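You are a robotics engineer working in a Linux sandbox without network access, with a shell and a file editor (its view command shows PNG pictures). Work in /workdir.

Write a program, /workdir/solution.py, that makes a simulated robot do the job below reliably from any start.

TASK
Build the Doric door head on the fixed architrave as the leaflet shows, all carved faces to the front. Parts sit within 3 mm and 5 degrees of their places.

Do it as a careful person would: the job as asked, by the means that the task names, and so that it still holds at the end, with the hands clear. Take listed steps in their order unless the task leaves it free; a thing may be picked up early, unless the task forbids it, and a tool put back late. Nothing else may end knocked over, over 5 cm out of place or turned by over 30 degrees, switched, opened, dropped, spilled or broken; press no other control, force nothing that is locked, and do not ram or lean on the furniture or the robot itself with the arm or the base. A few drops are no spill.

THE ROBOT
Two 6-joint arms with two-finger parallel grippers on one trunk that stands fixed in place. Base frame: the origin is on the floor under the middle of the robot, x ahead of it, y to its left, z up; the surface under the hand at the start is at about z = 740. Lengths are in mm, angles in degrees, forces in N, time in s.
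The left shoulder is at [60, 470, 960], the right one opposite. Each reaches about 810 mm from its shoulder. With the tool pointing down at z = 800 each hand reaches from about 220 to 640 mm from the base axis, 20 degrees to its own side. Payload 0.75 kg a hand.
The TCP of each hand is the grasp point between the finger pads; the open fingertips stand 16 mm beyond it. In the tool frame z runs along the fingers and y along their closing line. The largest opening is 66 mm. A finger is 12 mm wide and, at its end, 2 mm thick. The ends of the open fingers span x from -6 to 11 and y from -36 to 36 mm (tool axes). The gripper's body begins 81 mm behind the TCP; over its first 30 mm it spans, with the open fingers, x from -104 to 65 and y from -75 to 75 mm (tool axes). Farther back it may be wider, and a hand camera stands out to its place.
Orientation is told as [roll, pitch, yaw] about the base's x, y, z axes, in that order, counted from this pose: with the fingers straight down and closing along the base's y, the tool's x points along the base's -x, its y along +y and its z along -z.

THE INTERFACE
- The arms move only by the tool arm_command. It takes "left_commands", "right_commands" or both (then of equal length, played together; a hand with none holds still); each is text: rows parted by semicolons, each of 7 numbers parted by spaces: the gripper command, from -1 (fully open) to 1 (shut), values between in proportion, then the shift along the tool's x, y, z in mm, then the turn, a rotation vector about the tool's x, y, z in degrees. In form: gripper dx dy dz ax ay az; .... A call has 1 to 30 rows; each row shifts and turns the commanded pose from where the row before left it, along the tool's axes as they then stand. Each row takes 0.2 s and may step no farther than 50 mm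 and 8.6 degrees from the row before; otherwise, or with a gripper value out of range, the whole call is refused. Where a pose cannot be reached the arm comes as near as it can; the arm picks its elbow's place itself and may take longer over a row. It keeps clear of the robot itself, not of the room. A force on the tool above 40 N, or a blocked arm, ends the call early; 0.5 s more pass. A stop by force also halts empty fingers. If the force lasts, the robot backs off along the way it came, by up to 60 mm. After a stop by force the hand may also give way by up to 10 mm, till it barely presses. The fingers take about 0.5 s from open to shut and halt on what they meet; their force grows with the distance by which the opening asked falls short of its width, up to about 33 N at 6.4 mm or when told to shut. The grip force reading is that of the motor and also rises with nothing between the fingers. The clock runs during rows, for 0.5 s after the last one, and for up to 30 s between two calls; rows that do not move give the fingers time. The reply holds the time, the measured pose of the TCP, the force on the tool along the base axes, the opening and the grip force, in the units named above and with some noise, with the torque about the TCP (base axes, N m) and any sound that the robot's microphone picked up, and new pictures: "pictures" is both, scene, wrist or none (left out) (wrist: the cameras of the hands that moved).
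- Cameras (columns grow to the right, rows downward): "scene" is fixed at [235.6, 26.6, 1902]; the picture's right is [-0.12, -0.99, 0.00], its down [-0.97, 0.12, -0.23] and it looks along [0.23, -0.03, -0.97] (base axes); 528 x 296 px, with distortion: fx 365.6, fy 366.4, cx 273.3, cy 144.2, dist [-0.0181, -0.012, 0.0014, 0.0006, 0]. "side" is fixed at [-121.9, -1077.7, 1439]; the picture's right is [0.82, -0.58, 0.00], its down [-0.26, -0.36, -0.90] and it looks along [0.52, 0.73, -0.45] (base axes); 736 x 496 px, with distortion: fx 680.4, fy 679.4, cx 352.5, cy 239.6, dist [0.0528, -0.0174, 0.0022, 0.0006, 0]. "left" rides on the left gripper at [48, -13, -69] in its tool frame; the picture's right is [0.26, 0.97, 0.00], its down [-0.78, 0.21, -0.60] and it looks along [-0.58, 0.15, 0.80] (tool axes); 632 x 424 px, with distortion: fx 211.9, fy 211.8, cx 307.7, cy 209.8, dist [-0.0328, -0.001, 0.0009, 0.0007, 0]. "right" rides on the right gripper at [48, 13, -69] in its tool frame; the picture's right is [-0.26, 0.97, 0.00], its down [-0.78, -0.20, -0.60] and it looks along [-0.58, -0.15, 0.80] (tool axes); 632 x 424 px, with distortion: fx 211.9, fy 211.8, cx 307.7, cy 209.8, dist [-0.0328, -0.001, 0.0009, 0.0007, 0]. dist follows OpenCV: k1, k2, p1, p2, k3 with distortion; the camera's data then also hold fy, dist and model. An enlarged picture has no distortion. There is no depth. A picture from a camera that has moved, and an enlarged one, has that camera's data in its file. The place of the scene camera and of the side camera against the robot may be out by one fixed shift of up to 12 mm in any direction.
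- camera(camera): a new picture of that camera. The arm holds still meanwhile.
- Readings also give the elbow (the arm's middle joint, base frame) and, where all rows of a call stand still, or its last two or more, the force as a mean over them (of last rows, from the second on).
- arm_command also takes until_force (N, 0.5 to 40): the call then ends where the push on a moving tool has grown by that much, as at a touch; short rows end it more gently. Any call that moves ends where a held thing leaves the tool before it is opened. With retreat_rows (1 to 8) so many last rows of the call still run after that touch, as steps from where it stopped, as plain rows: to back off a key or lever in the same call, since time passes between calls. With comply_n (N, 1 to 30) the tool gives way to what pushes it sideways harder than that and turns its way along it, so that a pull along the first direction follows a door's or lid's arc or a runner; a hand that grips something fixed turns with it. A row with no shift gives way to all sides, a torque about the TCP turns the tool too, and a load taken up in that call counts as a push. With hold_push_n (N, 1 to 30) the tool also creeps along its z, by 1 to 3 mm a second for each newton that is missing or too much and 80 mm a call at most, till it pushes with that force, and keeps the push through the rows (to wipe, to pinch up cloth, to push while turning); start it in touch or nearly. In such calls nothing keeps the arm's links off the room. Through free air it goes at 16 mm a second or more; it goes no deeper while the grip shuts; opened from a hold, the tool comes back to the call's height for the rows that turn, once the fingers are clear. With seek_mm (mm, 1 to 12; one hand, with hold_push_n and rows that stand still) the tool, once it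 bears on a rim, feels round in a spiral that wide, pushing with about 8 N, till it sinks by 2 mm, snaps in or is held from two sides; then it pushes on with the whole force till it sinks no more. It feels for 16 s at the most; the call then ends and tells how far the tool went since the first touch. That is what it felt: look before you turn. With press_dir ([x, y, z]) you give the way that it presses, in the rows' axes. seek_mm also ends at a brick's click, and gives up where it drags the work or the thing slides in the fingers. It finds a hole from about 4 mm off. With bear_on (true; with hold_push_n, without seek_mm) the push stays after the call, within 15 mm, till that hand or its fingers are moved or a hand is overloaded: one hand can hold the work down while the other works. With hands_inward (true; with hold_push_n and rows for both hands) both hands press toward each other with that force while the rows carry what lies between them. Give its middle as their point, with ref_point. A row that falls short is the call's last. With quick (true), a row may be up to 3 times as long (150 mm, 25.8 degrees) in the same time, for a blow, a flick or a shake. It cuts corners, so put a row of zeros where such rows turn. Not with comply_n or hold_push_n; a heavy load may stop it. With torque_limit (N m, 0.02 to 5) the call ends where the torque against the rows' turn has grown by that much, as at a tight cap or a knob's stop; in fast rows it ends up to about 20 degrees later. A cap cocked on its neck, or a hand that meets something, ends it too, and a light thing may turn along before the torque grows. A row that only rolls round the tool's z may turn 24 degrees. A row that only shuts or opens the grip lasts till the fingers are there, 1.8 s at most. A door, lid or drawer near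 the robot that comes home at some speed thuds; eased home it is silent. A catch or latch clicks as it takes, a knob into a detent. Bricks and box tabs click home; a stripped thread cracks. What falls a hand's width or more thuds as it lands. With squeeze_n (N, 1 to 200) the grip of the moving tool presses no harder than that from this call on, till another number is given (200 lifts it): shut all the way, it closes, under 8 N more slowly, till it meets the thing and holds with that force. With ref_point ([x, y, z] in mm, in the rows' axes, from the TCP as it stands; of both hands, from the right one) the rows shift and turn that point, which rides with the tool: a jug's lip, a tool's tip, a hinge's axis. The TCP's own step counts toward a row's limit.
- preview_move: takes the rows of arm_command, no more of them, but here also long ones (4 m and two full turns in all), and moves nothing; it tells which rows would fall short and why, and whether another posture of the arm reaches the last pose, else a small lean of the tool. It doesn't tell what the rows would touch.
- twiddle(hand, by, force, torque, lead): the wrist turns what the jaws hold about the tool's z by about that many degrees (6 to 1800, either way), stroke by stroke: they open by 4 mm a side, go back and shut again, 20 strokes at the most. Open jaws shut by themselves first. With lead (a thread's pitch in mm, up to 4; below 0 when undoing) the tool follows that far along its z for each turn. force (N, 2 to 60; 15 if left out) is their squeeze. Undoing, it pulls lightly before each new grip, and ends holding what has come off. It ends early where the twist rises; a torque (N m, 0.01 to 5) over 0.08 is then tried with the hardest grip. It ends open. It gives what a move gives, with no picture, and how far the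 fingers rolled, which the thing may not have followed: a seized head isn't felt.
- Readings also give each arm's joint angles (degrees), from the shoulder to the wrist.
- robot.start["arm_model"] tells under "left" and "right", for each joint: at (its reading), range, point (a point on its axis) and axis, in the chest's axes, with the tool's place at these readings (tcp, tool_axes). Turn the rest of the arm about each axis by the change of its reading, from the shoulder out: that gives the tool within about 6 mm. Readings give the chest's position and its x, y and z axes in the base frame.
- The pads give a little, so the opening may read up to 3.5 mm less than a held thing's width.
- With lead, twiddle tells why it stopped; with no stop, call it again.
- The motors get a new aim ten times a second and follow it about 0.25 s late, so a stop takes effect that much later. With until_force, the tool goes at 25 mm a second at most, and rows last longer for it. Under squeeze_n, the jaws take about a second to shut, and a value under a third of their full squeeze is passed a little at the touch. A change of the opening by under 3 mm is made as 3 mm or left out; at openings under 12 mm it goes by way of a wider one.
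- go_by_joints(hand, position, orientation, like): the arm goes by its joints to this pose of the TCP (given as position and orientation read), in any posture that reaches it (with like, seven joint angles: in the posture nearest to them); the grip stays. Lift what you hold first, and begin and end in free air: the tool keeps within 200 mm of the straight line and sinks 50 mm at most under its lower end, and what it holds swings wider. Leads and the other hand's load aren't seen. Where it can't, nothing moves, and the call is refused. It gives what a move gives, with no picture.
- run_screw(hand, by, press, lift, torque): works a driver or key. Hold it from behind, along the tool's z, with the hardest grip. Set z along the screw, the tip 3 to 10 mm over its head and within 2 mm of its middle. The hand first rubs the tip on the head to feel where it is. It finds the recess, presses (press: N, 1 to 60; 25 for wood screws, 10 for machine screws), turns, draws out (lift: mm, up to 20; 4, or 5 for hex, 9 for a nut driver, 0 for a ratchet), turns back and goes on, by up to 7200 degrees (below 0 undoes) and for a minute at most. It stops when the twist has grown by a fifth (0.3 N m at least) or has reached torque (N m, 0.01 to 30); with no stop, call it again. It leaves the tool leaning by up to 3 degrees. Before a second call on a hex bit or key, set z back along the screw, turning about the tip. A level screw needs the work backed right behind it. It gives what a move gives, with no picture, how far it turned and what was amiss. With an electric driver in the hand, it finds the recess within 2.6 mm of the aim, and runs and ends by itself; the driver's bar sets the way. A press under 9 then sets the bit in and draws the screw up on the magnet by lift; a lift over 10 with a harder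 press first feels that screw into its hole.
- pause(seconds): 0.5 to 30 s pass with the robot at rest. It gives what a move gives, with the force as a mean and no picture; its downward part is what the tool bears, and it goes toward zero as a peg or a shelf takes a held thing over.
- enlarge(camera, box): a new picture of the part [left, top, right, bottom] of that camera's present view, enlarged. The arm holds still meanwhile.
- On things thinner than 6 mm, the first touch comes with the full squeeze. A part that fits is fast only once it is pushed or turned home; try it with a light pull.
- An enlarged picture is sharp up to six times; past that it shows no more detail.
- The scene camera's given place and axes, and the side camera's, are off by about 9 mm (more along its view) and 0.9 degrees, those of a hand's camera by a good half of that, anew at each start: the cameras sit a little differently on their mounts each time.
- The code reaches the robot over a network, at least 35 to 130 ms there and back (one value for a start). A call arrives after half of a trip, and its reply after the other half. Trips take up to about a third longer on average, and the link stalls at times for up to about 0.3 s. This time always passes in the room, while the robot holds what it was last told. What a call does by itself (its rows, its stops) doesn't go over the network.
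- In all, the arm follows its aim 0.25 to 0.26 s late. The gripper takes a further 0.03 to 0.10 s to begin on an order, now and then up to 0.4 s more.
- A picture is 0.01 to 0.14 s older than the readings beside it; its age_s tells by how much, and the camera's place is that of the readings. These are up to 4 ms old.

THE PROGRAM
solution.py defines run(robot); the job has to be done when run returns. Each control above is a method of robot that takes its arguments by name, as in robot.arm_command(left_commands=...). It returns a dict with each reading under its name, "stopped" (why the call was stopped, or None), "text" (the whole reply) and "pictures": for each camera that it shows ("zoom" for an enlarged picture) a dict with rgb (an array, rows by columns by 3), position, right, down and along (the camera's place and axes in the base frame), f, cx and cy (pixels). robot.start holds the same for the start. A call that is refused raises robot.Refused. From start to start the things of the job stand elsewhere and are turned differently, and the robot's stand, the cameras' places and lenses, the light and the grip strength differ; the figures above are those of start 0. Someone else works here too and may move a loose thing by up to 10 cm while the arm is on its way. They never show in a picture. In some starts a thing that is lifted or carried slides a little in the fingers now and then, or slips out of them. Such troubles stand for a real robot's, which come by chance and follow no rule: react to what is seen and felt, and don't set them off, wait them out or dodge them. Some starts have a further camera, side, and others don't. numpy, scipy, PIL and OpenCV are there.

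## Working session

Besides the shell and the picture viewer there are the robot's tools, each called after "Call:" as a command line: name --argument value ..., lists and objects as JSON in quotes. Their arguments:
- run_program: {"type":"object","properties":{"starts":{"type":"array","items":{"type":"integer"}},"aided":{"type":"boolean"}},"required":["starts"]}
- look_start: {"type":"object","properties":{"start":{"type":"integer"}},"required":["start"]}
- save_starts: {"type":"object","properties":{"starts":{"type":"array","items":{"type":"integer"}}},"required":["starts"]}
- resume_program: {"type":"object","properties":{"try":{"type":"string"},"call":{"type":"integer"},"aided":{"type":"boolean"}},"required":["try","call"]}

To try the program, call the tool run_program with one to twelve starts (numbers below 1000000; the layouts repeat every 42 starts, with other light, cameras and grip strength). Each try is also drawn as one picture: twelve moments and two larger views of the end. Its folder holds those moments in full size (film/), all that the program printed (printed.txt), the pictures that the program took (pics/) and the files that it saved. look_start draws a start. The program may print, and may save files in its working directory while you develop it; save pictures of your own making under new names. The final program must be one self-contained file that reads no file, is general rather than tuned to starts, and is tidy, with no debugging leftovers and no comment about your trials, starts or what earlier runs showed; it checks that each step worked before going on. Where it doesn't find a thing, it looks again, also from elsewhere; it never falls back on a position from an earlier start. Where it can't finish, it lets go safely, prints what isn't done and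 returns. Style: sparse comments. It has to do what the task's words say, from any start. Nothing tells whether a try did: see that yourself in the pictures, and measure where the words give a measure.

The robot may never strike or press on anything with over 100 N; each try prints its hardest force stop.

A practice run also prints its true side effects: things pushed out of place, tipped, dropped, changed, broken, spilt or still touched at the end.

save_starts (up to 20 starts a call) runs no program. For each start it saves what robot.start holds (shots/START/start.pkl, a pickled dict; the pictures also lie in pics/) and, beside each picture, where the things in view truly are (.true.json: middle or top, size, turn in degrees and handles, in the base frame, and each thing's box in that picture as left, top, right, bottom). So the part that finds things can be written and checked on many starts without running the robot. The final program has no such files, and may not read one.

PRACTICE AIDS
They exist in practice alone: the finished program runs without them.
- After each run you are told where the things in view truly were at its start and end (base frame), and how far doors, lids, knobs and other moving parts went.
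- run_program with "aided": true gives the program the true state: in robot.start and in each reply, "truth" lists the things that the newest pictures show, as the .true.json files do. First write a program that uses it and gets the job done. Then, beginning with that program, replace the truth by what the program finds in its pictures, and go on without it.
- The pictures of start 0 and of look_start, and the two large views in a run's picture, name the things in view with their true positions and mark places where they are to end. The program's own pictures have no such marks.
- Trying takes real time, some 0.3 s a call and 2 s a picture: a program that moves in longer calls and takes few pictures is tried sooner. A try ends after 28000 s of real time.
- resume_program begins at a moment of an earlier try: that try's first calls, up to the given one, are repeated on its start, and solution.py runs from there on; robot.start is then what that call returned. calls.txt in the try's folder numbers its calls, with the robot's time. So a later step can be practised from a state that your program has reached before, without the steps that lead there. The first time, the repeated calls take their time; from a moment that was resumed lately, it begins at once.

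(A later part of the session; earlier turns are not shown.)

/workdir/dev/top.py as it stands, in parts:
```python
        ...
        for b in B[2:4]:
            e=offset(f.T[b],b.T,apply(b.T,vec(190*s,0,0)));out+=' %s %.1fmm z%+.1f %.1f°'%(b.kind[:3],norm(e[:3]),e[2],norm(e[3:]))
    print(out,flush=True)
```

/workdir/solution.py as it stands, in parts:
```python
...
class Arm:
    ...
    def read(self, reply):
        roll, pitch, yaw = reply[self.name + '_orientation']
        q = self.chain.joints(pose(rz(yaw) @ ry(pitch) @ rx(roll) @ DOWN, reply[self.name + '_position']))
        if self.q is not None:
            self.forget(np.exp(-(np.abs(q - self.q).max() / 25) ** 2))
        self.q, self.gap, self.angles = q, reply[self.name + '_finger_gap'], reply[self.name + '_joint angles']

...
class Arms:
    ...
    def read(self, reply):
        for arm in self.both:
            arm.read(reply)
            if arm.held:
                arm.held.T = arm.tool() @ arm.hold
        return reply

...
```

```bash
cd /workdir && sed -n '/^class Outline/,/^class Fit/p' solution.py; sed -n 604,796p solution.py
```

```text
class Outline:
    """The edge points of some bodies that a picture should show."""

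    def __init__(self, pic, C, bodies, others, spacing=4.0, most=400):
        self.pic, eye, parts = pic, C[:3, 3], []
        for k, b in enumerate(bodies):
            s, M = b.shape, inv(C) @ b.T
            Q = apply(M, s.P)
            uv = pic.project(Q)
            step = norm(pic.project(Q + s.tangent @ M[:3, :3].T) - uv)
            view = s.P - inv(M)[:3, 3]
            rim = (view * s.face1).sum(1) * (view * s.face2).sum(1) < 0
            ok = (Q[:, 2] > 8) & pic.inside(uv) & (rim | ~s.smooth) & (step * Q[:, 2] > 0.15 * pic.f[0])
            share = step * s.share
            i = np.flatnonzero(ok & (s.lot < share / max(spacing, share[ok].sum() / (2.5 * most))))
            parts.append((np.full(len(i), k), s.P[i], s.tangent[i], apply(b.T, s.P[i]), s.tangent[i] @ b.T[:3, :3].T, rim[i]))
        who, P, tangent, X, t, rim = (np.concatenate(c) for c in zip(*parts))
        rays, everything, distance = unit(X - eye), list(bodies) + list(others), norm(X - eye)
        i = np.flatnonzero(cast(everything, eye, rays)[0] > distance - 0.4)
        aside = unit(np.cross(t[i], rays[i])) / pic.f[0]
        if len(i) > 8:
            # of edges that fall together in the picture, one counts
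            near, j = cKDTree(rays[i]).query(rays[i], 8)
            rank = distance[i] - 1000 * rim[i]
            covered = (np.abs((rays[i][j] * aside[:, None]).sum(2)) * pic.f[0] ** 2 < 1.5) & (near * pic.f[0] < 3 * spacing)
            covered &= (np.abs((aside[j] * aside[:, None]).sum(2)) * pic.f[0] ** 2 > 0.97) & (rank[j] < rank[:, None])
            single = ~(covered & (norm(np.cross(X[i][j] - X[i, None], t[i, None])) > 0.3)).any(1)
            i, aside = i[single], aside[single]
        sides = cast(everything, eye, np.vstack([rays[i] - 2.5 * aside, rays[i] + 2.5 * aside]))[1].reshape(2, -1)
        clear = (sides != ROBOT).all(0)
        i, sides = i[clear], sides[:, clear]
        self.who, self.P, self.tangent = who[i], P[i], tangent[i]
        self.known, self.step = (sides != UNKNOWN).all(0), REDNESS[sides[1]] - REDNESS[sides[0]]
        self.place(C, bodies)

    def place(self, C, bodies):
        T = (inv(C) @ np.array([b.T for b in bodies]))[self.who]
        self.Q = np.einsum('nij,nj->ni', T[:, :3, :3], self.P) + T[:, :3, 3]
        self.uv = self.pic.project(self.Q)
        t = self.pic.project(self.Q + 0.1 * np.einsum('nij,nj->ni', T[:, :3, :3], self.tangent)) - self.uv
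        self.normal = np.c_[t[:, 1], -t[:, 0]] / (norm(t)[:, None] + 1e-12)

    def search(self, reach):
        """The best few picture edges across each point, and how well they suit it."""
        pic, n = self.pic, self.normal
        s = np.arange(-reach - 2, reach + 3)
        line = self.uv[:, None] + s[None, :, None] * n[:, None]
        t = 1.5 * np.c_[-n[:, 1], n[:, 0]][:, None]
        gx, gy = (sum(sample(g, line + k * t) for k in (-1, 0, 1)) / 3 for g in (pic.gx, pic.gy))
        nx, ny = n[:, 0, None, None], n[:, 1, None, None]
        across, along, red = norm(gx * nx + gy * ny), norm(gy * nx - gx * ny), sample(pic.red, line)
        a, m, b = across[:, 1:-3], across[:, 2:-2], across[:, 3:-1]
        peak = (m >= a) & (m > b) & (m > 2 * along[:, 2:-2]) & (m > 2 * pic.grain)
        miss, hidden = red[:, 4:] - red[:, :-4] - self.step[:, None], 0.3 * sample(pic.glare, line)
        miss = (miss - np.clip(miss, -hidden[:, 4:], hidden[:, :-4])) / (0.11 + 0.3 * np.abs(self.step[:, None]))
        suits = np.where(self.known[:, None], 0.15 + 0.85 * np.exp(-0.5 * miss ** 2), 0.6)
        worth = peak * suits * m / (m + 5 * pic.grain)
        where = s[2:-2] + peak * 0.5 * (a - b) / np.minimum(a - 2 * m + b, -1e-9)
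        top = np.argsort(-worth, 1)[:, :4]
        self.worth = np.take_along_axis(worth, top, 1)
        self.found = self.uv[:, None] + np.take_along_axis(where, top, 1)[..., None] * n[:, None]
        # parallel model edges close by compete for the same picture edge
        j = cKDTree(self.uv).query(self.uv, list(range(1, min(len(n), 12) + 1)))[1]
        to = self.uv[j] - self.uv[:, None]
        off = (to * n[:, None]).sum(2)
        beside = (np.abs((n[j] * n[:, None]).sum(2)) > 0.985) & (norm(to) < 20)
        self.rivals = np.c_[np.where(beside & (off < -0.5), off, -99).max(1), np.where(beside & (off > 0.5), off, 99).min(1)]

    def match(self, sigma):
        """Each point's distance to its edge and that match's weight."""
        d = ((self.found - self.uv[:, None]) * self.normal[:, None]).sum(2)
        near = np.exp(-0.5 * (d / sigma) ** 2)
        rivals = np.exp(-0.5 * ((d[..., None] - self.rivals[:, None]) / sigma) ** 2).sum(2)
        p = self.worth * near
        own = p * near / (near + rivals + 1e-12)
        self.fit = p.max(1)
        return (own * d).sum(1) / (own.sum(1) + 1e-9), own.sum(1) / (p.sum(1) + 0.15)

    def pull(self):
        """Pixels along the normal per mm of motion, in the camera's axes."""
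        n = self.normal * self.pic.f / self.Q[:, 2:]
        return np.c_[n, -(n * self.Q[:, :2]).sum(1) / self.Q[:, 2]]


class Fit:
# ---------------------------------------------------------------- the arms: calibration and control

PAD = vec(2, 0, 8)


class Setback(Exception):
    """A step didn't work; the state has to be looked at afresh."""


class Arm:
    """One arm. Its true tool pose is base * chain(readings + offsets), learnt from what its camera sees."""
    OPEN = 66.0
    FRICTION = vec(0.13, 0.84, 0.32, 0.18, 0.12, 0.11)
    # joint offsets, camera mount, base, and joint errors that hold only near one posture
    DOUBT = np.r_[1.2, 1.2, 1.2, 2, 2, 2.5, [5] * 3, [0.5] * 3, 16, 16, 2, 0.3, 0.3, 1, 0.05, 0.08, 0.1, 0.12, 0.12, 0.12]

    def __init__(self, name, start):
        self.name, self.side = name, 1 if name == 'left' else -1
        self.chain = Chain(vec(*start['arm_model'][name]['point'][1]) + np.round(start['chest position']))
        self.x, self.cov = np.zeros(24), np.diag(self.DOUBT ** 2)
        self.opening, self.known_aim, self.parked, self.calibrated = self.OPEN, False, False, False
        self.held = self.hold = self.taken = self.release = None
        self.q = self.aim = None
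        self.read(start)
        self.lens = inv(self.chain.tool(self.q)) @ camera_pose(start['pictures'][name])
        self.aim, self.bias, self.heading = self.q.copy(), np.zeros(6), np.zeros(6)

    def read(self, reply):
        roll, pitch, yaw = reply[self.name + '_orientation']
        q = self.chain.joints(pose(rz(yaw) @ ry(pitch) @ rx(roll) @ DOWN, reply[self.name + '_position']))
        if self.q is not None:
            self.forget(np.exp(-(np.abs(q - self.q).max() / 25) ** 2))
        self.q, self.gap, self.angles = q, reply[self.name + '_finger_gap'], reply[self.name + '_joint angles']

    def forget(self, keep):
        scale = np.r_[np.ones(18), np.full(6, keep)]
        self.x, self.cov = self.x * scale, self.cov * np.outer(scale, scale) + np.diag((1 - scale ** 2) * self.DOUBT ** 2)

    def base(self):
        return nudge(np.eye(4), self.x[12:18], self.chain.shoulder)

    def tool(self, q=None):
        return self.base() @ self.chain.tool((self.q if q is None else q) + self.x[:6] + self.x[18:])

    def joints(self, T):
        return self.chain.joints(inv(self.base()) @ T) - self.x[:6] - self.x[18:]

    def mount(self):
        return nudge(self.lens, self.x[6:12], self.lens[:3, 3])

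    def expect(self, q):
        """The camera's pose at these readings, its covariance and its slope against the calibration."""
        T = self.tool(q)
        C = T @ self.mount()
        J = self.chain.jacobian(q + self.x[:6], apply(inv(self.base()), C[:3, 3]))
        base = np.eye(6)
        base[:3, 3:] = np.cross(np.eye(3), C[:3, 3] - self.chain.shoulder).T * RAD
        H = np.hstack([J, np.kron(np.eye(2), T[:3, :3]), base, J])
        return C, H @ self.cov @ H.T + spread(0.15, 0.05), H

    def learn(self, q, seen, seen_cov):
        C, S, H = self.expect(q)
        gain = self.cov @ H.T @ np.linalg.inv(S)
        change = gain @ offset(seen, C, C[:3, 3])
        self.x = self.x + change
        self.cov = self.cov - gain @ (S - seen_cov) @ gain.T + np.diag((0.04 * change) ** 2 + (0.002 * self.DOUBT) ** 2)

    def sag(self, q):
        _, points, _ = self.chain.frames(q)
        elbow, wrist = norm((points[2:4] - points[0])[:, :2])
        return vec(0, -0.0013 * elbow - 0.0018 * wrist, -0.0017 * (wrist - elbow), 0, 0, 0)

    def lead(self, path):
        """The aims that draw the joints along a path against their friction."""
        aims, last = [], self.q.copy()
        for q in path:
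            moves = np.abs(q - last) > 0.02
            self.heading = np.where(moves, np.sign(q - last), self.heading)
            last = np.where(moves, q, last)
            aims.append(q + self.bias + self.sag(q) + self.heading * self.FRICTION)
        return aims

    def note_lag(self, share):
        """Whatever a joint trails its aim by, beyond its sag and friction, is put down to bias."""
        self.bias = self.bias + share * (self.aim - self.q - self.sag(self.q) - self.heading * self.FRICTION - self.bias)

    def correction(self, error, about, weights):
        """Joint changes for a small error; joints that would have to turn round are left out where they can be."""
        J, e = weights @ self.chain.jacobian(self.q, about), weights @ error
        best = (e @ e, np.zeros(6))
        for used in product((0, 1), repeat=6):
            A = J * used
            d = np.linalg.solve(A.T @ A + 0.3 * np.eye(6), A.T @ e)
            slop = (0.03 + 0.15 * self.FRICTION * (d * self.heading < 0)) * norm(A, 0)
            cost = norm(A @ d - e) ** 2 + slop @ slop
            if cost < best[0]:
                best = (cost, d)
        return best[1]

    def rows(self, aims):
        rows, T = [], self.chain.tool(self.aim)
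        for aim in aims:
            step = inv(T) @ self.chain.tool(aim)
            T = T @ step
            rows.append(' '.join('%.4f' % v for v in (1 - 2 * self.opening / self.OPEN, *step[:3, 3], *rotvec(step[:3, :3]))))
        return ';'.join(rows)


class Arms:
    def __init__(self, robot):
        self.robot = robot
        self.both = [Arm(name, robot.start) for name in ('left', 'right')]

    def read(self, reply):
        for arm in self.both:
            arm.read(reply)
            if arm.held:
                arm.held.T = arm.tool() @ arm.hold
        return reply

    def take_aim(self, arm):
        """Makes the robot's commanded pose a known one again; for free air only."""
        if not arm.known_aim:
            aim = arm.q + arm.sag(arm.q)
            T = arm.chain.tool(aim)
            R = T[:3, :3] @ DOWN
            turns = vec(np.arctan2(R[2, 1], R[2, 2]), -np.arcsin(R[2, 0]), np.arctan2(R[1, 0], R[0, 0])) / RAD
            try:
                self.read(self.robot.go_by_joints(hand=arm.name, position=T[:3, 3].tolist(), orientation=turns.tolist(),
                                                  like=list(arm.angles)))
            except self.robot.Refused:
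                return
            arm.aim, arm.bias, arm.heading, arm.known_aim = aim, np.zeros(6), np.zeros(6), True

    def send(self, aims, rest=1, **options):
        """Plays equally long lists of joint aims, cut into rows that the robot takes."""
        paths = {arm: [arm.aim] for arm in aims}
        for step in zip(*aims.values()):
            n = 1
            for (arm, path), aim in zip(paths.items(), step):
                mm, deg = apart(arm.chain.tool(path[-1]), arm.chain.tool(aim))
                n = max(n, int(max(mm / 44, deg / 7.8, np.abs(aim - path[-1]).max() / 12)) + 1)
            for path, aim in zip(paths.values(), step):
                path += list(np.linspace(path[-1], aim, n + 1)[1:])
        paths = {arm: path[1:] + path[-1:] * rest for arm, path in paths.items()}
        for i in range(0, max(map(len, paths.values())), 30):
            rows = {arm.name + '_commands': arm.rows(path[i:i + 30]) for arm, path in paths.items()}
            reply = self.read(self.robot.arm_command(**rows, **options))
            for arm, path in paths.items():
                arm.aim = path[i:i + 30][-1]
            if reply['stopped']:
                for arm in paths:
                    arm.aim, arm.bias, arm.known_aim = arm.q + arm.sag(arm.q), np.zeros(6), False
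                raise Setback('a move was stopped: %s' % reply['stopped'])
            if any(arm.held and arm.gap < 12 for arm in paths):
                raise Setback('a part has slipped out')

    def follow(self, paths, rest=1, learn=1.0):
        self.send({arm: arm.lead(path) for arm, path in paths.items()}, rest)
        for arm in paths:
            arm.note_lag(learn)

    def glide(self, goals, step=12.0, **options):
        """Moves the tools along straight lines."""
        n = max(int(max(mm / step, deg / 6)) + 1 for mm, deg in (apart(arm.tool(), T) for arm, T in goals.items()))
        self.follow({arm: [arm.joints(blend(arm.tool(), T, (i + 1) / n)) for i in range(n)] for arm, T in goals.items()}, **options)

    def settle(self, goals, slack, turn, axes=None, points=None, tries=4):
        """Brings the tools to their goals within `slack` mm along the axes.

        Tells by how many times that it missed; infinite if something is in the way.
        """
        for attempt in range(tries + 1):
            paths, worst = {}, 0
            for arm, T in goals.items():
                weights = np.kron(np.eye(2), (T[:3, :3] if axes is None else axes).T) / np.r_[slack, [turn] * 3][:, None]
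                about = apply(arm.tool(), points[arm] if points else PAD)
                error = offset(T, arm.tool(), about)
                if attempt and norm(error[:3]) > 8:
                    return np.inf
                worst = max(worst, np.abs(weights @ error).max())
                if np.abs(weights @ error).max() > 1:
                    paths[arm] = [arm.q + 0.85 * arm.correction(error, about, weights)]
            if not paths or attempt == tries:
                return worst
            self.follow(paths)

    def grip(self, openings, wait=2):
        for arm, mm in openings.items():
            arm.opening = float(np.clip(mm, 0, arm.OPEN))
        self.send({arm: [arm.aim] for arm in openings}, wait)
```

```bash
cd /workdir && sed -i "s/out+=' %s %.1fmm z%+.1f %.1f°'%(b.kind\[:3\],norm(e\[:3\]),e\[2\],norm(e\[3:\]))/out+=' %s %+.1f %+.1f %+.1f'%(b.kind[:3],*e[:3])/" dev/top.py && timeout 570 python dev/top.py '067_*' '066_*'
```

```text
066_start100 | l 0.50 cor +0.3 -0.4 -0.1 cro +1.1 -0.4 -0.2 | r 0.49 cor +0.4 +0.1 -0.1 cro +0.6 -0.1 -0.5
066_start101 | l 0.50 cor -0.2 -0.3 -0.6 cro +0.3 +0.6 +0.7 | r 0.51 cor +0.1 -0.1 -0.0 cro +1.0 -1.0 +0.5
066_start102 | l 0.52 cor -0.8 +0.1 +0.6 cro +0.8 -0.5 -0.5 | r 0.51 cor -0.0 -0.3 -0.2 cro +0.2 -1.3 +0.5
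066_start103 | l 0.49 cor +0.3 -0.1 +0.2 cro +0.9 -0.2 +0.2 | r 0.44 cor +0.5 -0.3 -0.3 cro +1.4 -1.8 +0.9
066_start105 | l 0.54 cor -0.2 -0.1 +0.1 cro +0.6 +0.1 -0.6 | r 0.51 cor +0.2 -0.3 -0.2 cro +1.1 -1.1 +1.4
066_start106 | l 0.46 cor +0.2 -0.0 -0.2 cro +1.0 -0.1 -0.5 | r 0.49 cor +0.7 +0.1 +0.4 cro +1.3 -0.7 +2.2
066_start107 | l 0.48 cor +1.1 -0.8 -0.9 cro -1.9 -1.3 -1.0 | r 0.48 cor +1.4 -0.5 -0.5 cro -2.8 +0.3 -0.1
066_start108 | l 0.60 cor -0.1 -0.1 -0.0 cro +1.0 -0.2 -0.3 | r 0.52 cor +0.1 -0.2 -0.3 cro +0.7 -1.9 +1.2
066_start96 | l 0.57 cor +0.2 -0.1 +0.1 cro -0.0 -0.0 -0.2 | r 0.54 cor +0.6 -0.2 +0.2 cro +1.9 -0.5 -0.1
066_start97 | l 0.55 cor +0.2 -0.2 -0.1 cro +1.1 +0.2 -0.5 | r 0.56 cor +0.5 -0.3 -0.1 cro +1.3 -1.1 +0.9
066_start98 | l 0.50 cor -0.2 -0.2 +0.3 cro +0.2 +1.1 +1.3 | r 0.54 cor +0.6 -0.4 -0.3 cro +0.8 -0.3 -0.5
066_start99 | l 0.43 cor +0.1 +0.7 +0.1 cro +1.8 +1.1 -0.8 | r 0.51 cor -1.6 -0.4 +0.7 cro -0.2 +1.4 -0.1
067_start32 | l 0.57 cor -0.1 +0.4 -0.1 cro +0.3 +1.0 +0.7 | r 0.50 cor +0.2 +0.2 -0.0 cro +1.3 -0.4 -0.2
067_start33 | l 0.52 cor +1.1 -1.1 -0.5 cro -0.6 -1.1 -0.7 | r 0.52 cor +0.2 -0.4 -0.4 cro -1.6 -0.5 -0.4
067_start34 | l 0.53 cor +0.3 +0.5 -0.3 cro +1.3 +0.7 +0.3 | r 0.51 cor -0.2 +0.3 -0.0 cro +0.8 -0.5 +0.0
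067_start35 | l 0.55 cor +0.3 +0.9 +0.0 cro -1.9 +0.3 +0.0 | r 0.45 cor +1.1 +0.5 +0.1 cro +0.3 +1.4 -0.3
067_start36 | l 0.48 cor +0.0 -0.3 -0.2 cro +0.9 -0.5 -0.4 | r 0.54 cor +0.4 -0.2 -0.2 cro +0.4 -1.2 +0.5
067_start37 | l 0.56 cor +0.6 +0.4 -0.1 cro +1.0 +1.6 +0.7 | r 0.48 cor +0.1 +0.3 +0.5 cro +1.4 +0.3 +1.3
067_start38 | l 0.51 cor +0.4 +0.2 +0.4 cro +1.2 -0.1 -0.0 | r 0.45 cor +0.1 -0.4 -0.2 cro +0.0 -1.0 -0.3
067_start39 | l 0.50 cor +0.1 +0.2 +0.1 cro +0.4 +0.7 +0.2 | r 0.53 cor +0.7 -0.0 -0.5 cro +1.2 -0.5 +0.4
067_start40 | l 0.56 cor +0.7 -0.4 -0.4 cro +2.3 -0.1 +0.2 | r 0.54 cor +0.1 -0.3 +0.2 cro +0.3 -1.1 +0.3
067_start41 | l 0.56 cor -0.1 +0.1 +0.3 cro +0.9 -0.0 +0.1 | r 0.46 cor +0.3 -0.0 -0.3 cro +0.8 -2.0 +1.6
```

```bash
cd /workdir; grep -n "AIM_Y\|^ENTRY\|^STOPS\|^DROOP" src/*.py | cut -c1-220
```

```text
src/handling.py:263:            return {arm: self.seat_pose(body.kind, index) @ at(0, AIM_Y.get(body.kind, 0), height) @ inv(arm.hold) for arm in arms}
src/world.py:8:ENTRY = dict(triglyph=12.0, panel=FRIEZE_H, band=12.0, dentil=BAND_H - SLOT_Z, corona=9.0, crown=9.0)
src/world.py:9:STOPS = dict(panel=(0, 10, 20, 28, 36, 44), dentil=(0, 6))
src/world.py:10:AIM_Y = dict(triglyph=-0.4, panel=-0.4)
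src/world.py:11:DROOP = pose(rx(3.7), (0, 0.5, 0))
```

```bash
cd /workdir && python - <<'E'
import ast,re,collections
s=open('/workdir/solution.py').read();t=ast.parse(s)
st={n.attr for n in ast.walk(t) if isinstance(n,ast.Attribute) and isinstance(n.ctx,ast.Store)}
ld={n.attr for n in ast.walk(t) if isinstance(n,ast.Attribute) and isinstance(n.ctx,ast.Load)}
print('attrs never read',st-ld)
# default parameters that no call sets
calls=collections.defaultdict(list)
for n in ast.walk(t):
    if isinstance(n,ast.Call):
        name=n.func.attr if isinstance(n.func,ast.Attribute) else getattr(n.func,'id',None);calls[name].append(n)
def check(f,name,method):
    args=[a.arg for a in f.args.args][method:]
    for i,a in list(enumerate(args))[len(args)-len(f.args.defaults):] if f.args.defaults else []:
        if not any(len(c.args)>i or any(k.arg in (a,None) for k in c.keywords) or any(isinstance(x,ast.Starred) for x in c.args) for c in calls[name]): print('never set',name,a,f.lineno)
for n in t.body:
    if isinstance(n,ast.FunctionDef):check(n,n.name,0)
    if isinstance(n,ast.ClassDef):
        for f in n.body:
            if isinstance(f,ast.FunctionDef):check(f,n.name if f.name=='__init__' else f.name,1)
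E
sed -n 797,975p solution.py
```

```text
attrs never read {'scores'}
never set block bevel 182
never set rough_poses blur 571
never set rough_poses keep 571
never set grip wait 791
# ---------------------------------------------------------------- the view from above

FAR_X, LEFT_Y, DEPTH = 1040, 700, 900


def table_hue(pic, C):
    uv = pic.project(apply(inv(C), lattice(range(240, 800, 20), range(-500, 500, 20), [TABLE_Z])))
    hues = sample(pic.hue, uv[None])[0][pic.inside(uv)]
    return np.median(hues[hues[:, 0] < np.percentile(hues[:, 0], 70)], 0)


def overhead(robot, fix):
    """Enlarged scene pictures, stitched into a view straight down with one pixel to the millimetre."""
    data = robot.camera(camera='scene')['pictures']['scene']
    wide = Picture(data)
    C = fix @ wide.given
    x, y, height = C[:3, 3] - TABLE_Z * UP
    axes = np.array([[0, -1, 0], [-1, 0, 0], [0, 0, -1.0]])
    K = np.array([[height, 0, LEFT_Y - y], [0, height, FAR_X - x], [0, 0, 1]])
    spots = lattice(range(200, 961, 20), range(-580, 581, 20), (TABLE_Z, TABLE_Z + 80))
    uv = wide.project(apply(inv(C), spots))
    uv = uv[wide.inside(uv, 0)]
    tile, first = wide.size / 4, uv.min(0)
    views = [data]
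    for cell in np.unique((uv - first) // (0.93 * tile), axis=0):
        corner = np.clip(first + 0.93 * tile * cell - 2, 0, wide.size - tile).astype(int)
        views.append(robot.enlarge(camera='scene', box=[*corner.tolist(), *(corner + tile).astype(int).tolist()])['pictures']['zoom'])

    def warped(v, image, flags=cv2.INTER_CUBIC, border=cv2.BORDER_REPLICATE):
        k = np.array([[v['f'], 0, v['cx']], [0, v.get('fy', v['f']), v['cy']], [0, 0, 1]])
        warp = K @ axes @ (fix @ camera_pose(v))[:3, :3] @ np.linalg.inv(k)
        return cv2.warpPerspective(image, warp, (2 * LEFT_Y, DEPTH), flags=flags, borderMode=border)

    table = table_hue(wide, C)
    under, ratio = warped(data, wide.rgb), warped(data, np.exp(cv2.dilate(wide.redness(table), np.ones((3, 3))) + table[0]))
    rgb = np.zeros_like(under)
    for v in views:
        covers = warped(v, v['rgb'][..., 0] | 1, cv2.INTER_NEAREST, cv2.BORDER_CONSTANT) > 0
        layer, below = warped(v, v['rgb'])[covers] + 6.0, under[covers] + 6.0
        cut = layer > GLARE + 6
        sound = ~cut.any(1) & (below.max(1) < GLARE)
        if sound.any():
            # each picture has its own exposure; channels that are cut off get the wide picture's colour
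            layer *= np.median(below[sound][::20] / layer[sound][::20], 0)
            least = np.c_[layer[:, 1] * ratio[covers], layer[:, 0] / ratio[covers], layer[:, 2]]
            rgb[covers] = np.clip(0.75 * np.maximum(layer, least * cut) - 6, 1, 255)
    return Picture(dict(rgb=rgb, f=height, cx=K[0, 2], cy=K[1, 2], position=C[:3, 3], right=axes[0], down=axes[1], along=axes[2]))


TINTS = dict(leaflet=(0.06, 0.9), architrave=(0.08, 0.36), corona=(0.08, 0.3), band=(0.08, 0.3), crown=(0.27, 0.9),
             triglyph=(0.28, 0.9), panel=(0.07, 0.29), dentil=(0.24, 0.62))
LYING = spread((15, 15, 0.2), (0.2, 0.2, 15))


def halved(image):
    return cv2.resize(image, None, fx=0.5, fy=0.5, interpolation=cv2.INTER_AREA)


def laid(shape, R, spot):
    """The pose of a part turned by R that rests with its middle over a spot."""
    p = spot - R @ shape.middle
    p[2] = spot[2] - (shape.corners @ R[2]).min()
    return pose(R, p)


class TopView:
    """Finds parts in the view from above by their tint and outline; it works at half size."""

    def __init__(self, pic, C):
        self.pic, self.C = pic, C
        self.red = halved(pic.red - np.median(pic.red[150:750, 200:1200]))
        green = ((np.abs(self.red) < 0.055) & (pic.rgb[::2, ::2, 1] > 0)).astype('u1')
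        _, labels, stats, _ = cv2.connectedComponentsWithStats(cv2.morphologyEx(green, cv2.MORPH_OPEN, np.ones((9, 9))))
        table = cv2.minAreaRect(hull2(np.argwhere(labels == 1 + stats[1:, 4].argmax())[:, ::-1]))
        self.spare = cv2.fillConvexPoly(np.zeros(green.shape, 'f4'), hull2(cv2.boxPoints(table)), 1)
        self.known = []

    def silhouette(self, body):
        uv = [(self.pic.project(apply(inv(self.C) @ body.T, piece)) - 0.5) / 2 for piece in body.shape.pieces]
        corner = np.floor(np.vstack(uv).min(0)).astype(int) - 3
        mask = np.zeros((np.ceil(np.vstack(uv).max(0)).astype(int) + 4 - corner)[::-1], 'u1')
        for points in uv:
            cv2.fillConvexPoly(mask, hull2(8 * (points - corner)), 1, shift=3)
        return mask, corner

    def claim(self, body):
        mask, corner = self.silhouette(body)
        self.spare *= 1 - cv2.warpAffine(cv2.dilate(mask, np.ones((3, 3))), np.c_[np.eye(2), corner], self.spare.shape[::-1])
        self.known.append(body)

    def tint(self, kind):
        lo, hi = TINTS[kind]
        tint = np.clip(np.minimum(self.red - lo, hi - self.red) / 0.03, -1, 1)
        if kind == 'leaflet':
            tint = cv2.morphologyEx(cv2.morphologyEx(tint, cv2.MORPH_CLOSE, np.ones((5, 5))), cv2.MORPH_OPEN, np.ones((49, 49)))
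        return tint * self.spare

    def slide(self, body, tint, reach):
        """The best place for a body within `reach` pixels, and how well its silhouette suits there."""
        mask, corner = self.silhouette(body)
        ring = cv2.dilate(mask, np.ones((5, 5))) - mask
        pattern, r = (mask / mask.sum() - 0.6 * (body.kind != 'leaflet') * ring / ring.sum()).astype('f4'), int(reach / 2)
        window = cv2.warpAffine(tint, np.c_[np.eye(2), r - corner], (mask.shape[1] + 2 * r, mask.shape[0] + 2 * r))
        _, score, _, (u, v) = cv2.minMaxLoc(cv2.matchTemplate(window, pattern, cv2.TM_CCORR))
        middle = body.middle
        spot = self.spot(self.pic.project(apply(inv(self.C), middle[None]))[0] + 2 * vec(u - r, v - r), middle[2])
        return score / 1.6, body.moved(at(*(spot - middle)) @ body.T)

    def spot(self, uv, z):
        ray = self.C[:3, :3] @ self.pic.rays(uv)[0]
        return self.C[:3, 3] + ray * (z - self.C[2, 3]) / ray[2]

    def blobs(self, tint, area):
        """The patches of a tint that cover more than so many pixels, each with a pixel deep inside it."""
        _, labels, stats, _ = cv2.connectedComponentsWithStats(cv2.morphologyEx((tint > 0).astype('u1'), cv2.MORPH_OPEN, np.ones((4, 4))))
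        for i in np.argsort(-stats[1:, 4]) + 1:
            if 4 * stats[i, 4] > area:
                depth = cv2.distanceTransform((labels == i).astype('u1'), cv2.DIST_L2, 3)
                core = np.argwhere(depth > 0.75 * depth.max())
                yield tuple(stats[i]), 2.0 * core[norm(core - core.mean(0)).argmin(), ::-1]

    def refine(self, body, tint):
        if body.kind == 'leaflet':
            return self.slide(body, tint, 6)
        fit = Fit([self.pic], self.C, None, [body], {body: (body.T, LYING)}, self.known, (4, 3, 2, 1.2, 0.8, 0.8), 200)
        body = body.moved(fit.T[body])
        return max(self.slide(body, tint, 3)[0], 0) * fit.score, body

    def explain(self, kind, blob, tint, rests):
        """The pose of that kind of part that suits a blob best."""
        shape = SHAPES[kind]
        spot, size = np.r_[self.spot(blob, TABLE_Z + shape.middle[2])[:2], TABLE_Z], norm(shape.hi - shape.lo)
        yaws = np.arange(-105, -74, 1.5) if kind in ('leaflet', 'architrave') else np.arange(0, 360, 2.5 if size > 200 else 12)
        tried = [self.slide(Body(kind, laid(shape, rz(yaw) @ R, spot)), tint, min(0.5 * size, 120)) for R in rests for yaw in yaws]
        tried.sort(key=lambda t: -t[0])
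        picked = []
        for score, body in tried:
            if score > max(0.2, tried[0][0] - 0.2) and all(max(apart(body.T, other.T)[1], norm(body.middle - other.middle)) > 28 for other in picked):
                picked.append(body)
        results = [self.refine(self.slide(body, tint, 10)[1], tint) for body in picked[:4 + 4 * len(rests)]]
        return max(((score * (1 if body.T[2, 2] > 0.9 else 0.9), body) for score, body in results), default=(0, None), key=lambda r: r[0])

    def find(self, kind, count, tumbled=False):
        """Up to `count` parts of a kind among what is not yet claimed."""
        sizes = np.sort(SHAPES[kind].hi - SHAPES[kind].lo)
        rests = RESTS[:1 if not tumbled else 4 if sizes[2] > 200 else 6]
        found, results = [], {}
        while len(found) < count:
            tint = self.tint(kind)
            blobs = self.blobs(tint, 0.3 * sizes[0] * sizes[2 if sizes[2] > 200 else 1])
            results = {key: results.get(key) or self.explain(kind, blob, tint, rests) for key, blob in blobs}
            score, body = max(results.values(), default=(0, None), key=lambda r: r[0])
            if score < 0.17:
                break
            self.claim(body)
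            found.append(body)
            results = {key: r for key, r in results.items() if r[1] is None or norm(r[1].middle - body.middle) > 2 * sizes[2]}
        return found


class CloseView(TopView):
    """The same for a hand's picture, in which a stray part may also be seen against the known ones."""

    def __init__(self, pic, C, known):
        self.pic, self.C = pic, C
        hue = halved(pic.hue)
        uv = 2.0 * np.argwhere(np.ones(hue.shape[:2]))[:, ::-1] + 0.5
        self.stuff = cast(known, C[:3, 3], pic.rays(uv) @ C[:3, :3].T)[1].reshape(hue.shape[:2])
        self.red = halved(pic.redness(np.median(np.vstack([hue[self.stuff == TABLE], (0, 0)]), 0)))

    def tint(self, kind):
        own, behind = REDNESS[SHAPES[kind].stuff[0]], REDNESS[self.stuff]
        self.spare = cv2.erode(((self.stuff < PAPER) & (np.abs(own - behind) > 0.15)).astype('f4'), np.ones((3, 3)))
        unlike = np.clip((np.abs(self.red - behind) - np.where(self.stuff == TABLE, 0, 0.14)) / 0.03, -1, 1)
        return np.minimum(super().tint(kind), unlike * self.spare).astype('f4')


# ---------------------------------------------------------------- room for the hand
```

```bash
cd /workdir && sed -n '/def first_survey/,/def refit/p' solution.py; sed -n 1506,1752p solution.py
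```

```text
    def first_survey(self):
        pic = overhead(self.robot, self.fix)
        C = pic.given
        for again in (False, True):
            view = TopView(pic, C)
            found = [b for kind in TINTS for b in view.find(kind, COUNTS.get(kind, 1))]
            parts = [b for b in found if b.kind != 'leaflet']
            if len(parts) < 5 or not any(b.kind == 'architrave' for b in parts):
                raise Setback('the architrave and its parts are not to be seen')
            priors = {b: (b.T, spread((80, 80, 0.2), (0.2, 0.2, 80))) for b in parts}
            fit = Fit([pic], C, (pic.given, spread((6, 6, 16), 0.7)), parts, priors, (), (6, 5, 4, 3, 2, 1.5, 1, 0.8)[4 * again:], 150)
            C = fit.C
        self.fix, self.bodies = C @ inv(pic.given) @ self.fix, found
        self.frame = self.parts('architrave')[0]
        for b in parts:
            b.T = laid(b.shape, rz(rotvec(fit.T[b][:3, :3])[2]), np.r_[apply(fit.T[b], b.shape.middle)[:2], TABLE_Z])
        for b in parts:
            self.tell_front(b, pic, C)

    def survey(self):
        """Finds the parts anew that are no longer where they were."""
        pic = overhead(self.robot, self.fix)
        view = TopView(pic, pic.given)
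        for b in [b for b in self.bodies if b.seat is not None and not self.seated(COVERS.get(b.kind))]:
            fit = Fit([pic], pic.given, None, [b], {b: (b.T, spread(1, 0.3))}, self.surroundings(b), (2, 1.2, 0.8), 200)
            b.doubtful = fit.count[b] > 25 and fit.score < 0.33
            if b.doubtful and fit.score < 0.15:
                self.remove(b)
        for b in self.bodies:
            if b.perched or b.kind not in COUNTS:
                view.claim(b)
        for b in [b for kind in TINTS if kind in COUNTS for b in self.parts(kind) if not b.perched]:
            score, now = view.refine(b, view.tint(b.kind))
            mm, deg = apart(b.T, now.T)
            if score > (0.4 if b.kind in ('band', 'corona') else 0.25) and mm < 6 and deg < 10:
                b.T = now.T if mm > 1.5 or deg > 2 else b.T
                view.claim(b)
            else:
                self.remove(b)
        for kind in TINTS:
            for b in view.find(kind, COUNTS.get(kind, 1) - len(self.parts(kind)), kind in COUNTS):
                self.add(b)
                b.doubtful = kind in COUNTS
                self.tell_front(b, pic, pic.given)

    def tell_front(self, body, pic, C):
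        """The crown's front shows by its outline, the corona's by its pins and a triglyph's by its grooves."""
        def suits(T):
            if body.kind == 'crown':
                view = TopView(pic, C)
                return view.slide(body.moved(T), view.tint('crown'), 4)[0]
            P = lattice((-122, -120, -118, 118, 120, 122), (-6, -4, -2), [CORONA_H + 5])
            red, _, blue = sample(pic.tone, pic.project(apply(inv(C) @ T, P))[None])[0].T
            return np.log(red / blue).mean()

        if body.kind == 'triglyph':
            if body.T[:2, 1] @ body.T[:2, 3] < 0:
                body.T = body.T @ HALF_TURN
            body.facing = 4.0
            self.refit(body, [pic], C, [b for b in self.bodies if b is not body], spread((3, 3, 0.1), (0.1, 0.1, 3)))
        elif body.kind in TWO_FACED:
            lead = suits(body.T) - suits(body.T @ HALF_TURN)
            body.T, body.facing = body.T if lead > 0 else body.T @ HALF_TURN, 400 * abs(lead)

    def all_in_place(self):
        """Whether the scene camera shows no bare table where a loose part should lie."""
        pic = Picture(self.robot.camera(camera='scene')['pictures']['scene'])
        C = self.fix @ pic.given
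        redness = pic.redness(table_hue(pic, C))
        for b in self.loose(*COUNTS):
            reach = max(b.shape.hi[0] - 40, 0)
            uv = pic.project(apply(inv(C) @ b.T, b.shape.middle + np.outer((-1.15, 0, 1.15), (reach, 0, 0))))
            if (sample(redness, uv[None])[0][pic.inside(uv)] < 0.06).any():
                return False
        return True

    def refit(self, body, pics, C, others, cov, guesses=(), sigmas=(3, 2, 1.3, 0.8)):
# ---------------------------------------------------------------- moving, picking and placing

def own_spots(arms):
    """The point of a part's underside that each hand steers and checks."""
    return {arm: vec(-160 * arm.side * (len(arms) > 1), 0, 0) for arm in arms}


class Hands(World):
    def load_points(self, arm):
        points = hand_points(max(arm.gap, arm.opening))
        if not arm.held:
            return points
        return np.vstack([points, apply(arm.hold, arm.held.shape.P[::len(arm.held.shape.P) // 250])])

    def travel(self, arm, goal, team=()):
        for other in self.both:
            if other is not arm and other not in team and not other.parked:
                self.park(other)
        self.take_aim(arm)
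        obstacles, points, end = self.obstacles([arm, *team]), self.load_points(arm), arm.joints(goal)
        plain, wide = [arm.q, end], [arm.q, np.r_[-40 * arm.side, 5, 90, 0, 70, (arm.q[5] + end[5]) / 2], end]
        for margin, stations in ((1, plain), (0.7, plain), (0.7, wide), (0.35, plain), (0.35, wide)):
            legs = [route(arm, a, b, obstacles, points, margin) for a, b in zip(stations, stations[1:])]
            if all(legs):
                arm.parked = False
                return self.follow({arm: sum(legs, [])}, 2)
        raise Setback('there is no way for the %s hand' % arm.name)

    def park(self, arm):
        self.travel(arm, arm.tool(vec(-90 * arm.side, -20, 135, 0, 65, 0)), team=self.both)
        arm.parked = True

    def rise(self, arms, by):
        n = int(by / min(10, *(stride(arm, arm.q[2]) for arm in arms))) + 1
        self.follow({arm: [arm.joints(lifted(arm, arm.tool(), by * (i + 1) / n)) for i in range(n)] for arm in arms}, 2)

    def withdraw(self, arm):
        arm.bias = np.zeros(6)
        self.grip({arm: max(arm.opening, arm.gap + 8)})
        self.rise([arm], 60)

    def calibrate(self, arm):
        """Looks at the architrave from the postures that are still the least certain."""
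        marks = apply(self.frame.T, self.frame.shape.P[::100])
        lens = Picture(self.robot.start['pictures'][arm.name])
        views = []
        for (x, y), (lean, tilt), roll in product(((440, 230), (520, 150), (400, 80), (470, 330)),
                                                  ((0, 5), (0, 40), (-45, 35), (45, 35)), range(0, 360, 40)):
            heading = np.arctan2(y * arm.side - arm.chain.shoulder[1], x - arm.chain.shoulder[0]) / RAD
            T = pose(rz(heading + lean) @ ry(-tilt) @ rz(roll - lean) @ DOWN, (x, y * arm.side, 915))
            q, Q = arm.joints(T), apply(inv(T @ arm.lens), marks)
            in_view = (lens.inside(lens.project(Q), 40) & (Q[:, 2] > 50)).mean()
            if arm.chain.allows(q, -12) and apply(T, PALM)[:, 2].min() > 880 and in_view > 0.45:
                views.append(q)
        good = 0
        for _ in range(12):
            doubts = [np.linalg.slogdet(arm.expect(q)[1])[1] for q in views]
            q = views.pop(int(np.argmax(doubts) if good else np.argmin([norm(v[3:] - (0, 70, 0)) for v in views])))
            self.travel(arm, arm.tool(q))
            good += self.look(arm)
            if good == 6:
                arm.calibrated = True
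                return
        raise Setback('the %s hand cannot find its bearings' % arm.name)

    def views(self, arm, spot, slant):
        """Tool poses from which the hand's camera sees a spot over the fingers, those first that dip by about the slant."""
        obstacles, views = self.obstacles([arm]), []
        for heading, dip, distance in product(range(-100, 101, 20), (5, 15, 25, 35, 50, 70), (170, 230)):
            R = rz(heading) @ ry(dip - 78) @ DOWN
            T = pose(R, spot - distance * (rz(heading) @ ry(dip))[:, 0] - R @ arm.lens[:3, 3])
            P = apply(T, hand_points(arm.OPEN))
            if arm.chain.allows(arm.joints(T), -8) and min(obstacles.clearance(P), P[:, 2].min() - TABLE_Z) > 25:
                hidden = cast(self.bodies, apply(T, arm.lens[:3, 3]), (rz(heading) @ ry(dip)).T[:1])[0][0] < distance - 45
                views.append((abs(heading) / 2 + abs(dip - slant) + distance / 6 + 200 * hidden, T))
        return [T for _, T in sorted(views, key=lambda v: v[0])]

    def watch(self, arm, spot, rank=0):
        views = self.views(arm, spot, 0)
        if not views:
            raise Setback('the %s hand has no view' % arm.name)
        self.travel(arm, views[7 * rank % len(views)])

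    def lose(self, body, why):
        self.remove(body)
        raise Setback(why % body.kind)

    def overlap(self, body, tool):
        """How far the fingers reach below the top of a body."""
        near = apply(body.T, body.shape.P[::7])
        near = near[norm(near - tool[:3, 3]) < 70]
        return near[:, 2].max(initial=TABLE_Z) - apply(tool, FINGER)[:, 2].min()

    def pick(self, body, grasps, chosen):
        """Takes a part by a grasp for each hand; False if a close look shows it turned otherwise than planned for."""
        arms, goals, planned = list(chosen), {}, body.T
        flat = np.abs(body.T[2, :3]).max() > 0.999 and not body.perched
        for arm, g in chosen.items():
            goal = body.T @ grasps.taking[g]
            arm.opening = grasps.opening[g]
            self.travel(arm, lifted(arm, goal, max(self.overlap(body, goal) + 20, 40)), team=list(goals))
            self.look(arm, skip=body)
            if self.inspect(body, spread((4, 4, 0.5), (0.4, 0.4, 4)) if flat else spread(4, 6)).score < 0.27:
                self.lose(body, 'the %s is not where it was')
            if apart(planned, body.T)[1] > 12:
                return False
            goals[arm] = body.T @ grasps.taking[g]
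        play = min(grasps.opening[g] - grasps.width[g] for g in chosen.values()) / 2
        slack = (2, min(0.35 * play, 1.5), 1.8)
        if play < 5.5:
            above = {arm: raised(T, self.overlap(body, T) + 5) for arm, T in goals.items()}
            self.glide(above)
            self.settle(above, (3, slack[1], 3), 1.0)
        self.glide(goals, 8)
        if self.settle(goals, slack, 1.2, tries=3) > 3:
            raise Setback('the hand does not get to the %s' % body.kind)
        tools = {arm: arm.tool() for arm in arms}
        self.grip({arm: 0 for arm in arms})
        if any(not -5 < arm.gap - grasps.width[g] < 4 for arm, g in chosen.items()):
            self.grip({arm: grasps.opening[g] for arm, g in chosen.items()})
            raise Setback('the %s was missed' % body.kind)
        for arm, g in chosen.items():
            miss = inv(tools[arm]) @ goals[arm]
            arm.held, arm.release = body, grasps.opening[g]
            arm.hold = arm.taken = pose(ry(rotvec(miss[:3, :3])[1]), miss[:3, 3] * (1, 0, 1)) @ inv(grasps.T[g])
        body.seat = None
        return True

    def lift_clear(self, arms):
        body, obstacles = arms[0].held, self.obstacles(arms)
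        P = apply(body.T, body.shape.P[::9])
        by = next((h for h in range(30, 90, 10) if obstacles.clearance(P + (h - 8) * UP) > 4), 90)
        self.rise(arms, by + 15 * (body.kind in BOARDS))

    def check_hold(self, arm, focus=None):
        """Looks, and measures anew how the part sits in the fingers; False if that stays in doubt."""
        self.look(arm, focus)
        body, R, pad = arm.held, np.kron(np.eye(2), arm.tool()[:3, :3]), apply(arm.tool(), PAD)
        # the few edges of a dentil are easily mistaken for one another, so it is sought near to how it was taken
        tiny = body.kind == 'dentil'
        held = body.T = arm.tool() @ (arm.taken if tiny else arm.hold)
        lever = np.eye(6)
        lever[:3, 3:] = np.cross(np.eye(3), body.middle - pad).T * RAD
        cov = lever @ R @ spread((2.5, 0.6, 2.5), (1.5, 4, 1.5)) @ R.T @ lever.T
        fit = self.inspect(body, cov / 6 if tiny else cov)
        if fit.score < (0.29 if tiny else 0.42):
            near, body.T = body.T, held
            down = unit(-arm.tool()[2, :3] * (1, 0, 1))
            slides = [nudge(held, R @ np.r_[ry(90) @ down * across + down * along, 0, turn, 0], pad) for along, across, turn in
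                      product(range(-5, min(int(body.shape.hi[2] / 2), 30) + 1, 5), range(-10, 11, 5), range(-36, 37, 9))]
            slid = self.inspect(body, cov, self.likeliest(body, slides, 3 * cov))
            if slid.score > max(fit.score, 0.3) and slid.support > 1.4 * max(fit.support, 5):
                arm.taken = inv(arm.tool()) @ body.T
            else:
                body.T = near
                if fit.score < 0.23:
                    return False
        arm.hold = inv(arm.tool()) @ body.T
        mm, deg = apart(held, body.T)
        return not tiny or (mm < 6 and deg < 10)

    def check_holds(self, arms, focus=None):
        for arm in arms:
            if not self.check_hold(arm, focus and focus[arm]):
                raise Setback('the %s does not sit well in the hand' % arm.held.kind)
        along = (inv(arms[0].tool() @ arms[0].hold) @ arms[-1].tool() @ arms[-1].hold)[0, 3] / 2
        for arm, shift in zip(arms, (along, -along)):
            arm.hold = arm.hold @ at(shift)

    def draw_in(self, arm):
        """Brings a small part low over the table to the near side of the work."""
        far = arm.held.middle[0] - self.frame.middle[0] + 70
        if far > 30 and arm.held.kind not in BOARDS and arm.held.middle[2] < TABLE_Z + 100:
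            for aside in (0, 50, 100):
                end = arm.joints(at(-far, aside * arm.side) @ arm.tool())
                path = arm.chain.allows(end) and route(arm, arm.q, end, self.obstacles([arm]), self.load_points(arm), 1, BOWS[:3])
                if path:
                    return self.follow({arm: path})

    def carry(self, arms, T):
        if len(arms) == 1:
            self.draw_in(arms[0])
            return self.travel(arms[0], lifted(arms[0], T @ inv(arms[0].hold), 4))
        paths = shared_route(arms, raised(T, 4), self.obstacles(arms))
        if not paths:
            raise Setback('there is no way for the %s' % arms[0].held.kind)
        self.follow(paths, 2)

    def let_go(self, arms):
        body = arms[0].held
        for arm in arms:
            arm.held, arm.bias, arm.heading = None, np.zeros(6), np.zeros(6)
        self.send({arm: [arm.q + arm.sag(arm.q)] for arm in arms}, 0)
        self.grip({arm: arm.release for arm in arms})
        self.rise(arms, max(max(self.overlap(body, arm.tool()) for arm in arms), 0) + 14)

    def put_down(self, arms, T):
        """Sets a part down; one that hangs too askew for that comes down on an edge and is tipped upright over it."""
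        body, first = arms[0].held, arms[0]

        def least_swing():
            swings = SWINGS if body.kind in SMALL else (0,)
            grasps, obstacles = held_as(first, swings), self.obstacles(arms)
            costs = [grasps.costs(first, body.moved(raised(T, drop)), obstacles, 0, 0) + 2 * drop for drop in DROPS]
            return swings[np.min(costs, 0).argmin()]

        def tipped(deg):
            turn, P = deg * (T @ inv(first.hold))[:3, 1], apply(T, body.shape.corners)
            return nudge(T, np.r_[0, 0, 0, turn], P[(P @ rot(turn)[2]).argmin()])

        def tool(arm, height, deg=0):
            goal = tipped(swing - deg) @ inv(arm.hold) @ swung(deg)
            return raised(goal, height + max(TABLE_Z + 2 - apply(goal, hand_points(arm.gap))[:, 2].min(), 0))

        self.carry(arms, raised(tipped(least_swing()), 22))
        for arm in arms:
            self.check_hold(arm)
        swing = least_swing()
        for height, step in ((6, 12), (-3, 3)):
            self.glide({arm: tool(arm, height) for arm in arms}, step)
        if swing:
            path = [first.joints(tool(first, -5, deg)) for deg in np.linspace(0, swing, 10)]
            first.hold = swung(-swing) @ first.hold
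            self.follow({first: path}, learn=0)
        self.leave(arms, T[:3, :3])

    def put_down_anyhow(self, arms):
        """Lowers what the hands hold as it hangs, at the spot near by where it gets lowest."""
        P, obstacles = np.vstack([apply(arm.tool(), self.load_points(arm)) for arm in arms]), self.obstacles(arms)

        def depth(shift):
            return next(h for h in range(0, 999, 3) if obstacles.clearance(P + shift - h * UP) < 8 or P[:, 2].min() - h < TABLE_Z + 2)

        shift = max(lattice(range(-240, 1, 40), range(-120, 121, 60), [0]), key=lambda s: depth(s) - norm(s) / 20)
        for step in (shift, -depth(shift) * UP):
            self.glide({arm: at(*step) @ arm.tool() for arm in arms}, 6, learn=0)
        self.let_go(arms)

    def leave(self, arms, R):
        body = arms[0].held
        T = laid(body.shape, R, np.r_[body.middle[:2], TABLE_Z])
        self.let_go(arms)
        body.T = T
        self.look(arms[0], skip=body)
        if self.inspect(body, spread((4, 4, 0.5), (0.4, 0.4, 4))).score < 0.27:
            self.lose(body, 'the %s did not stay where it was put')
```

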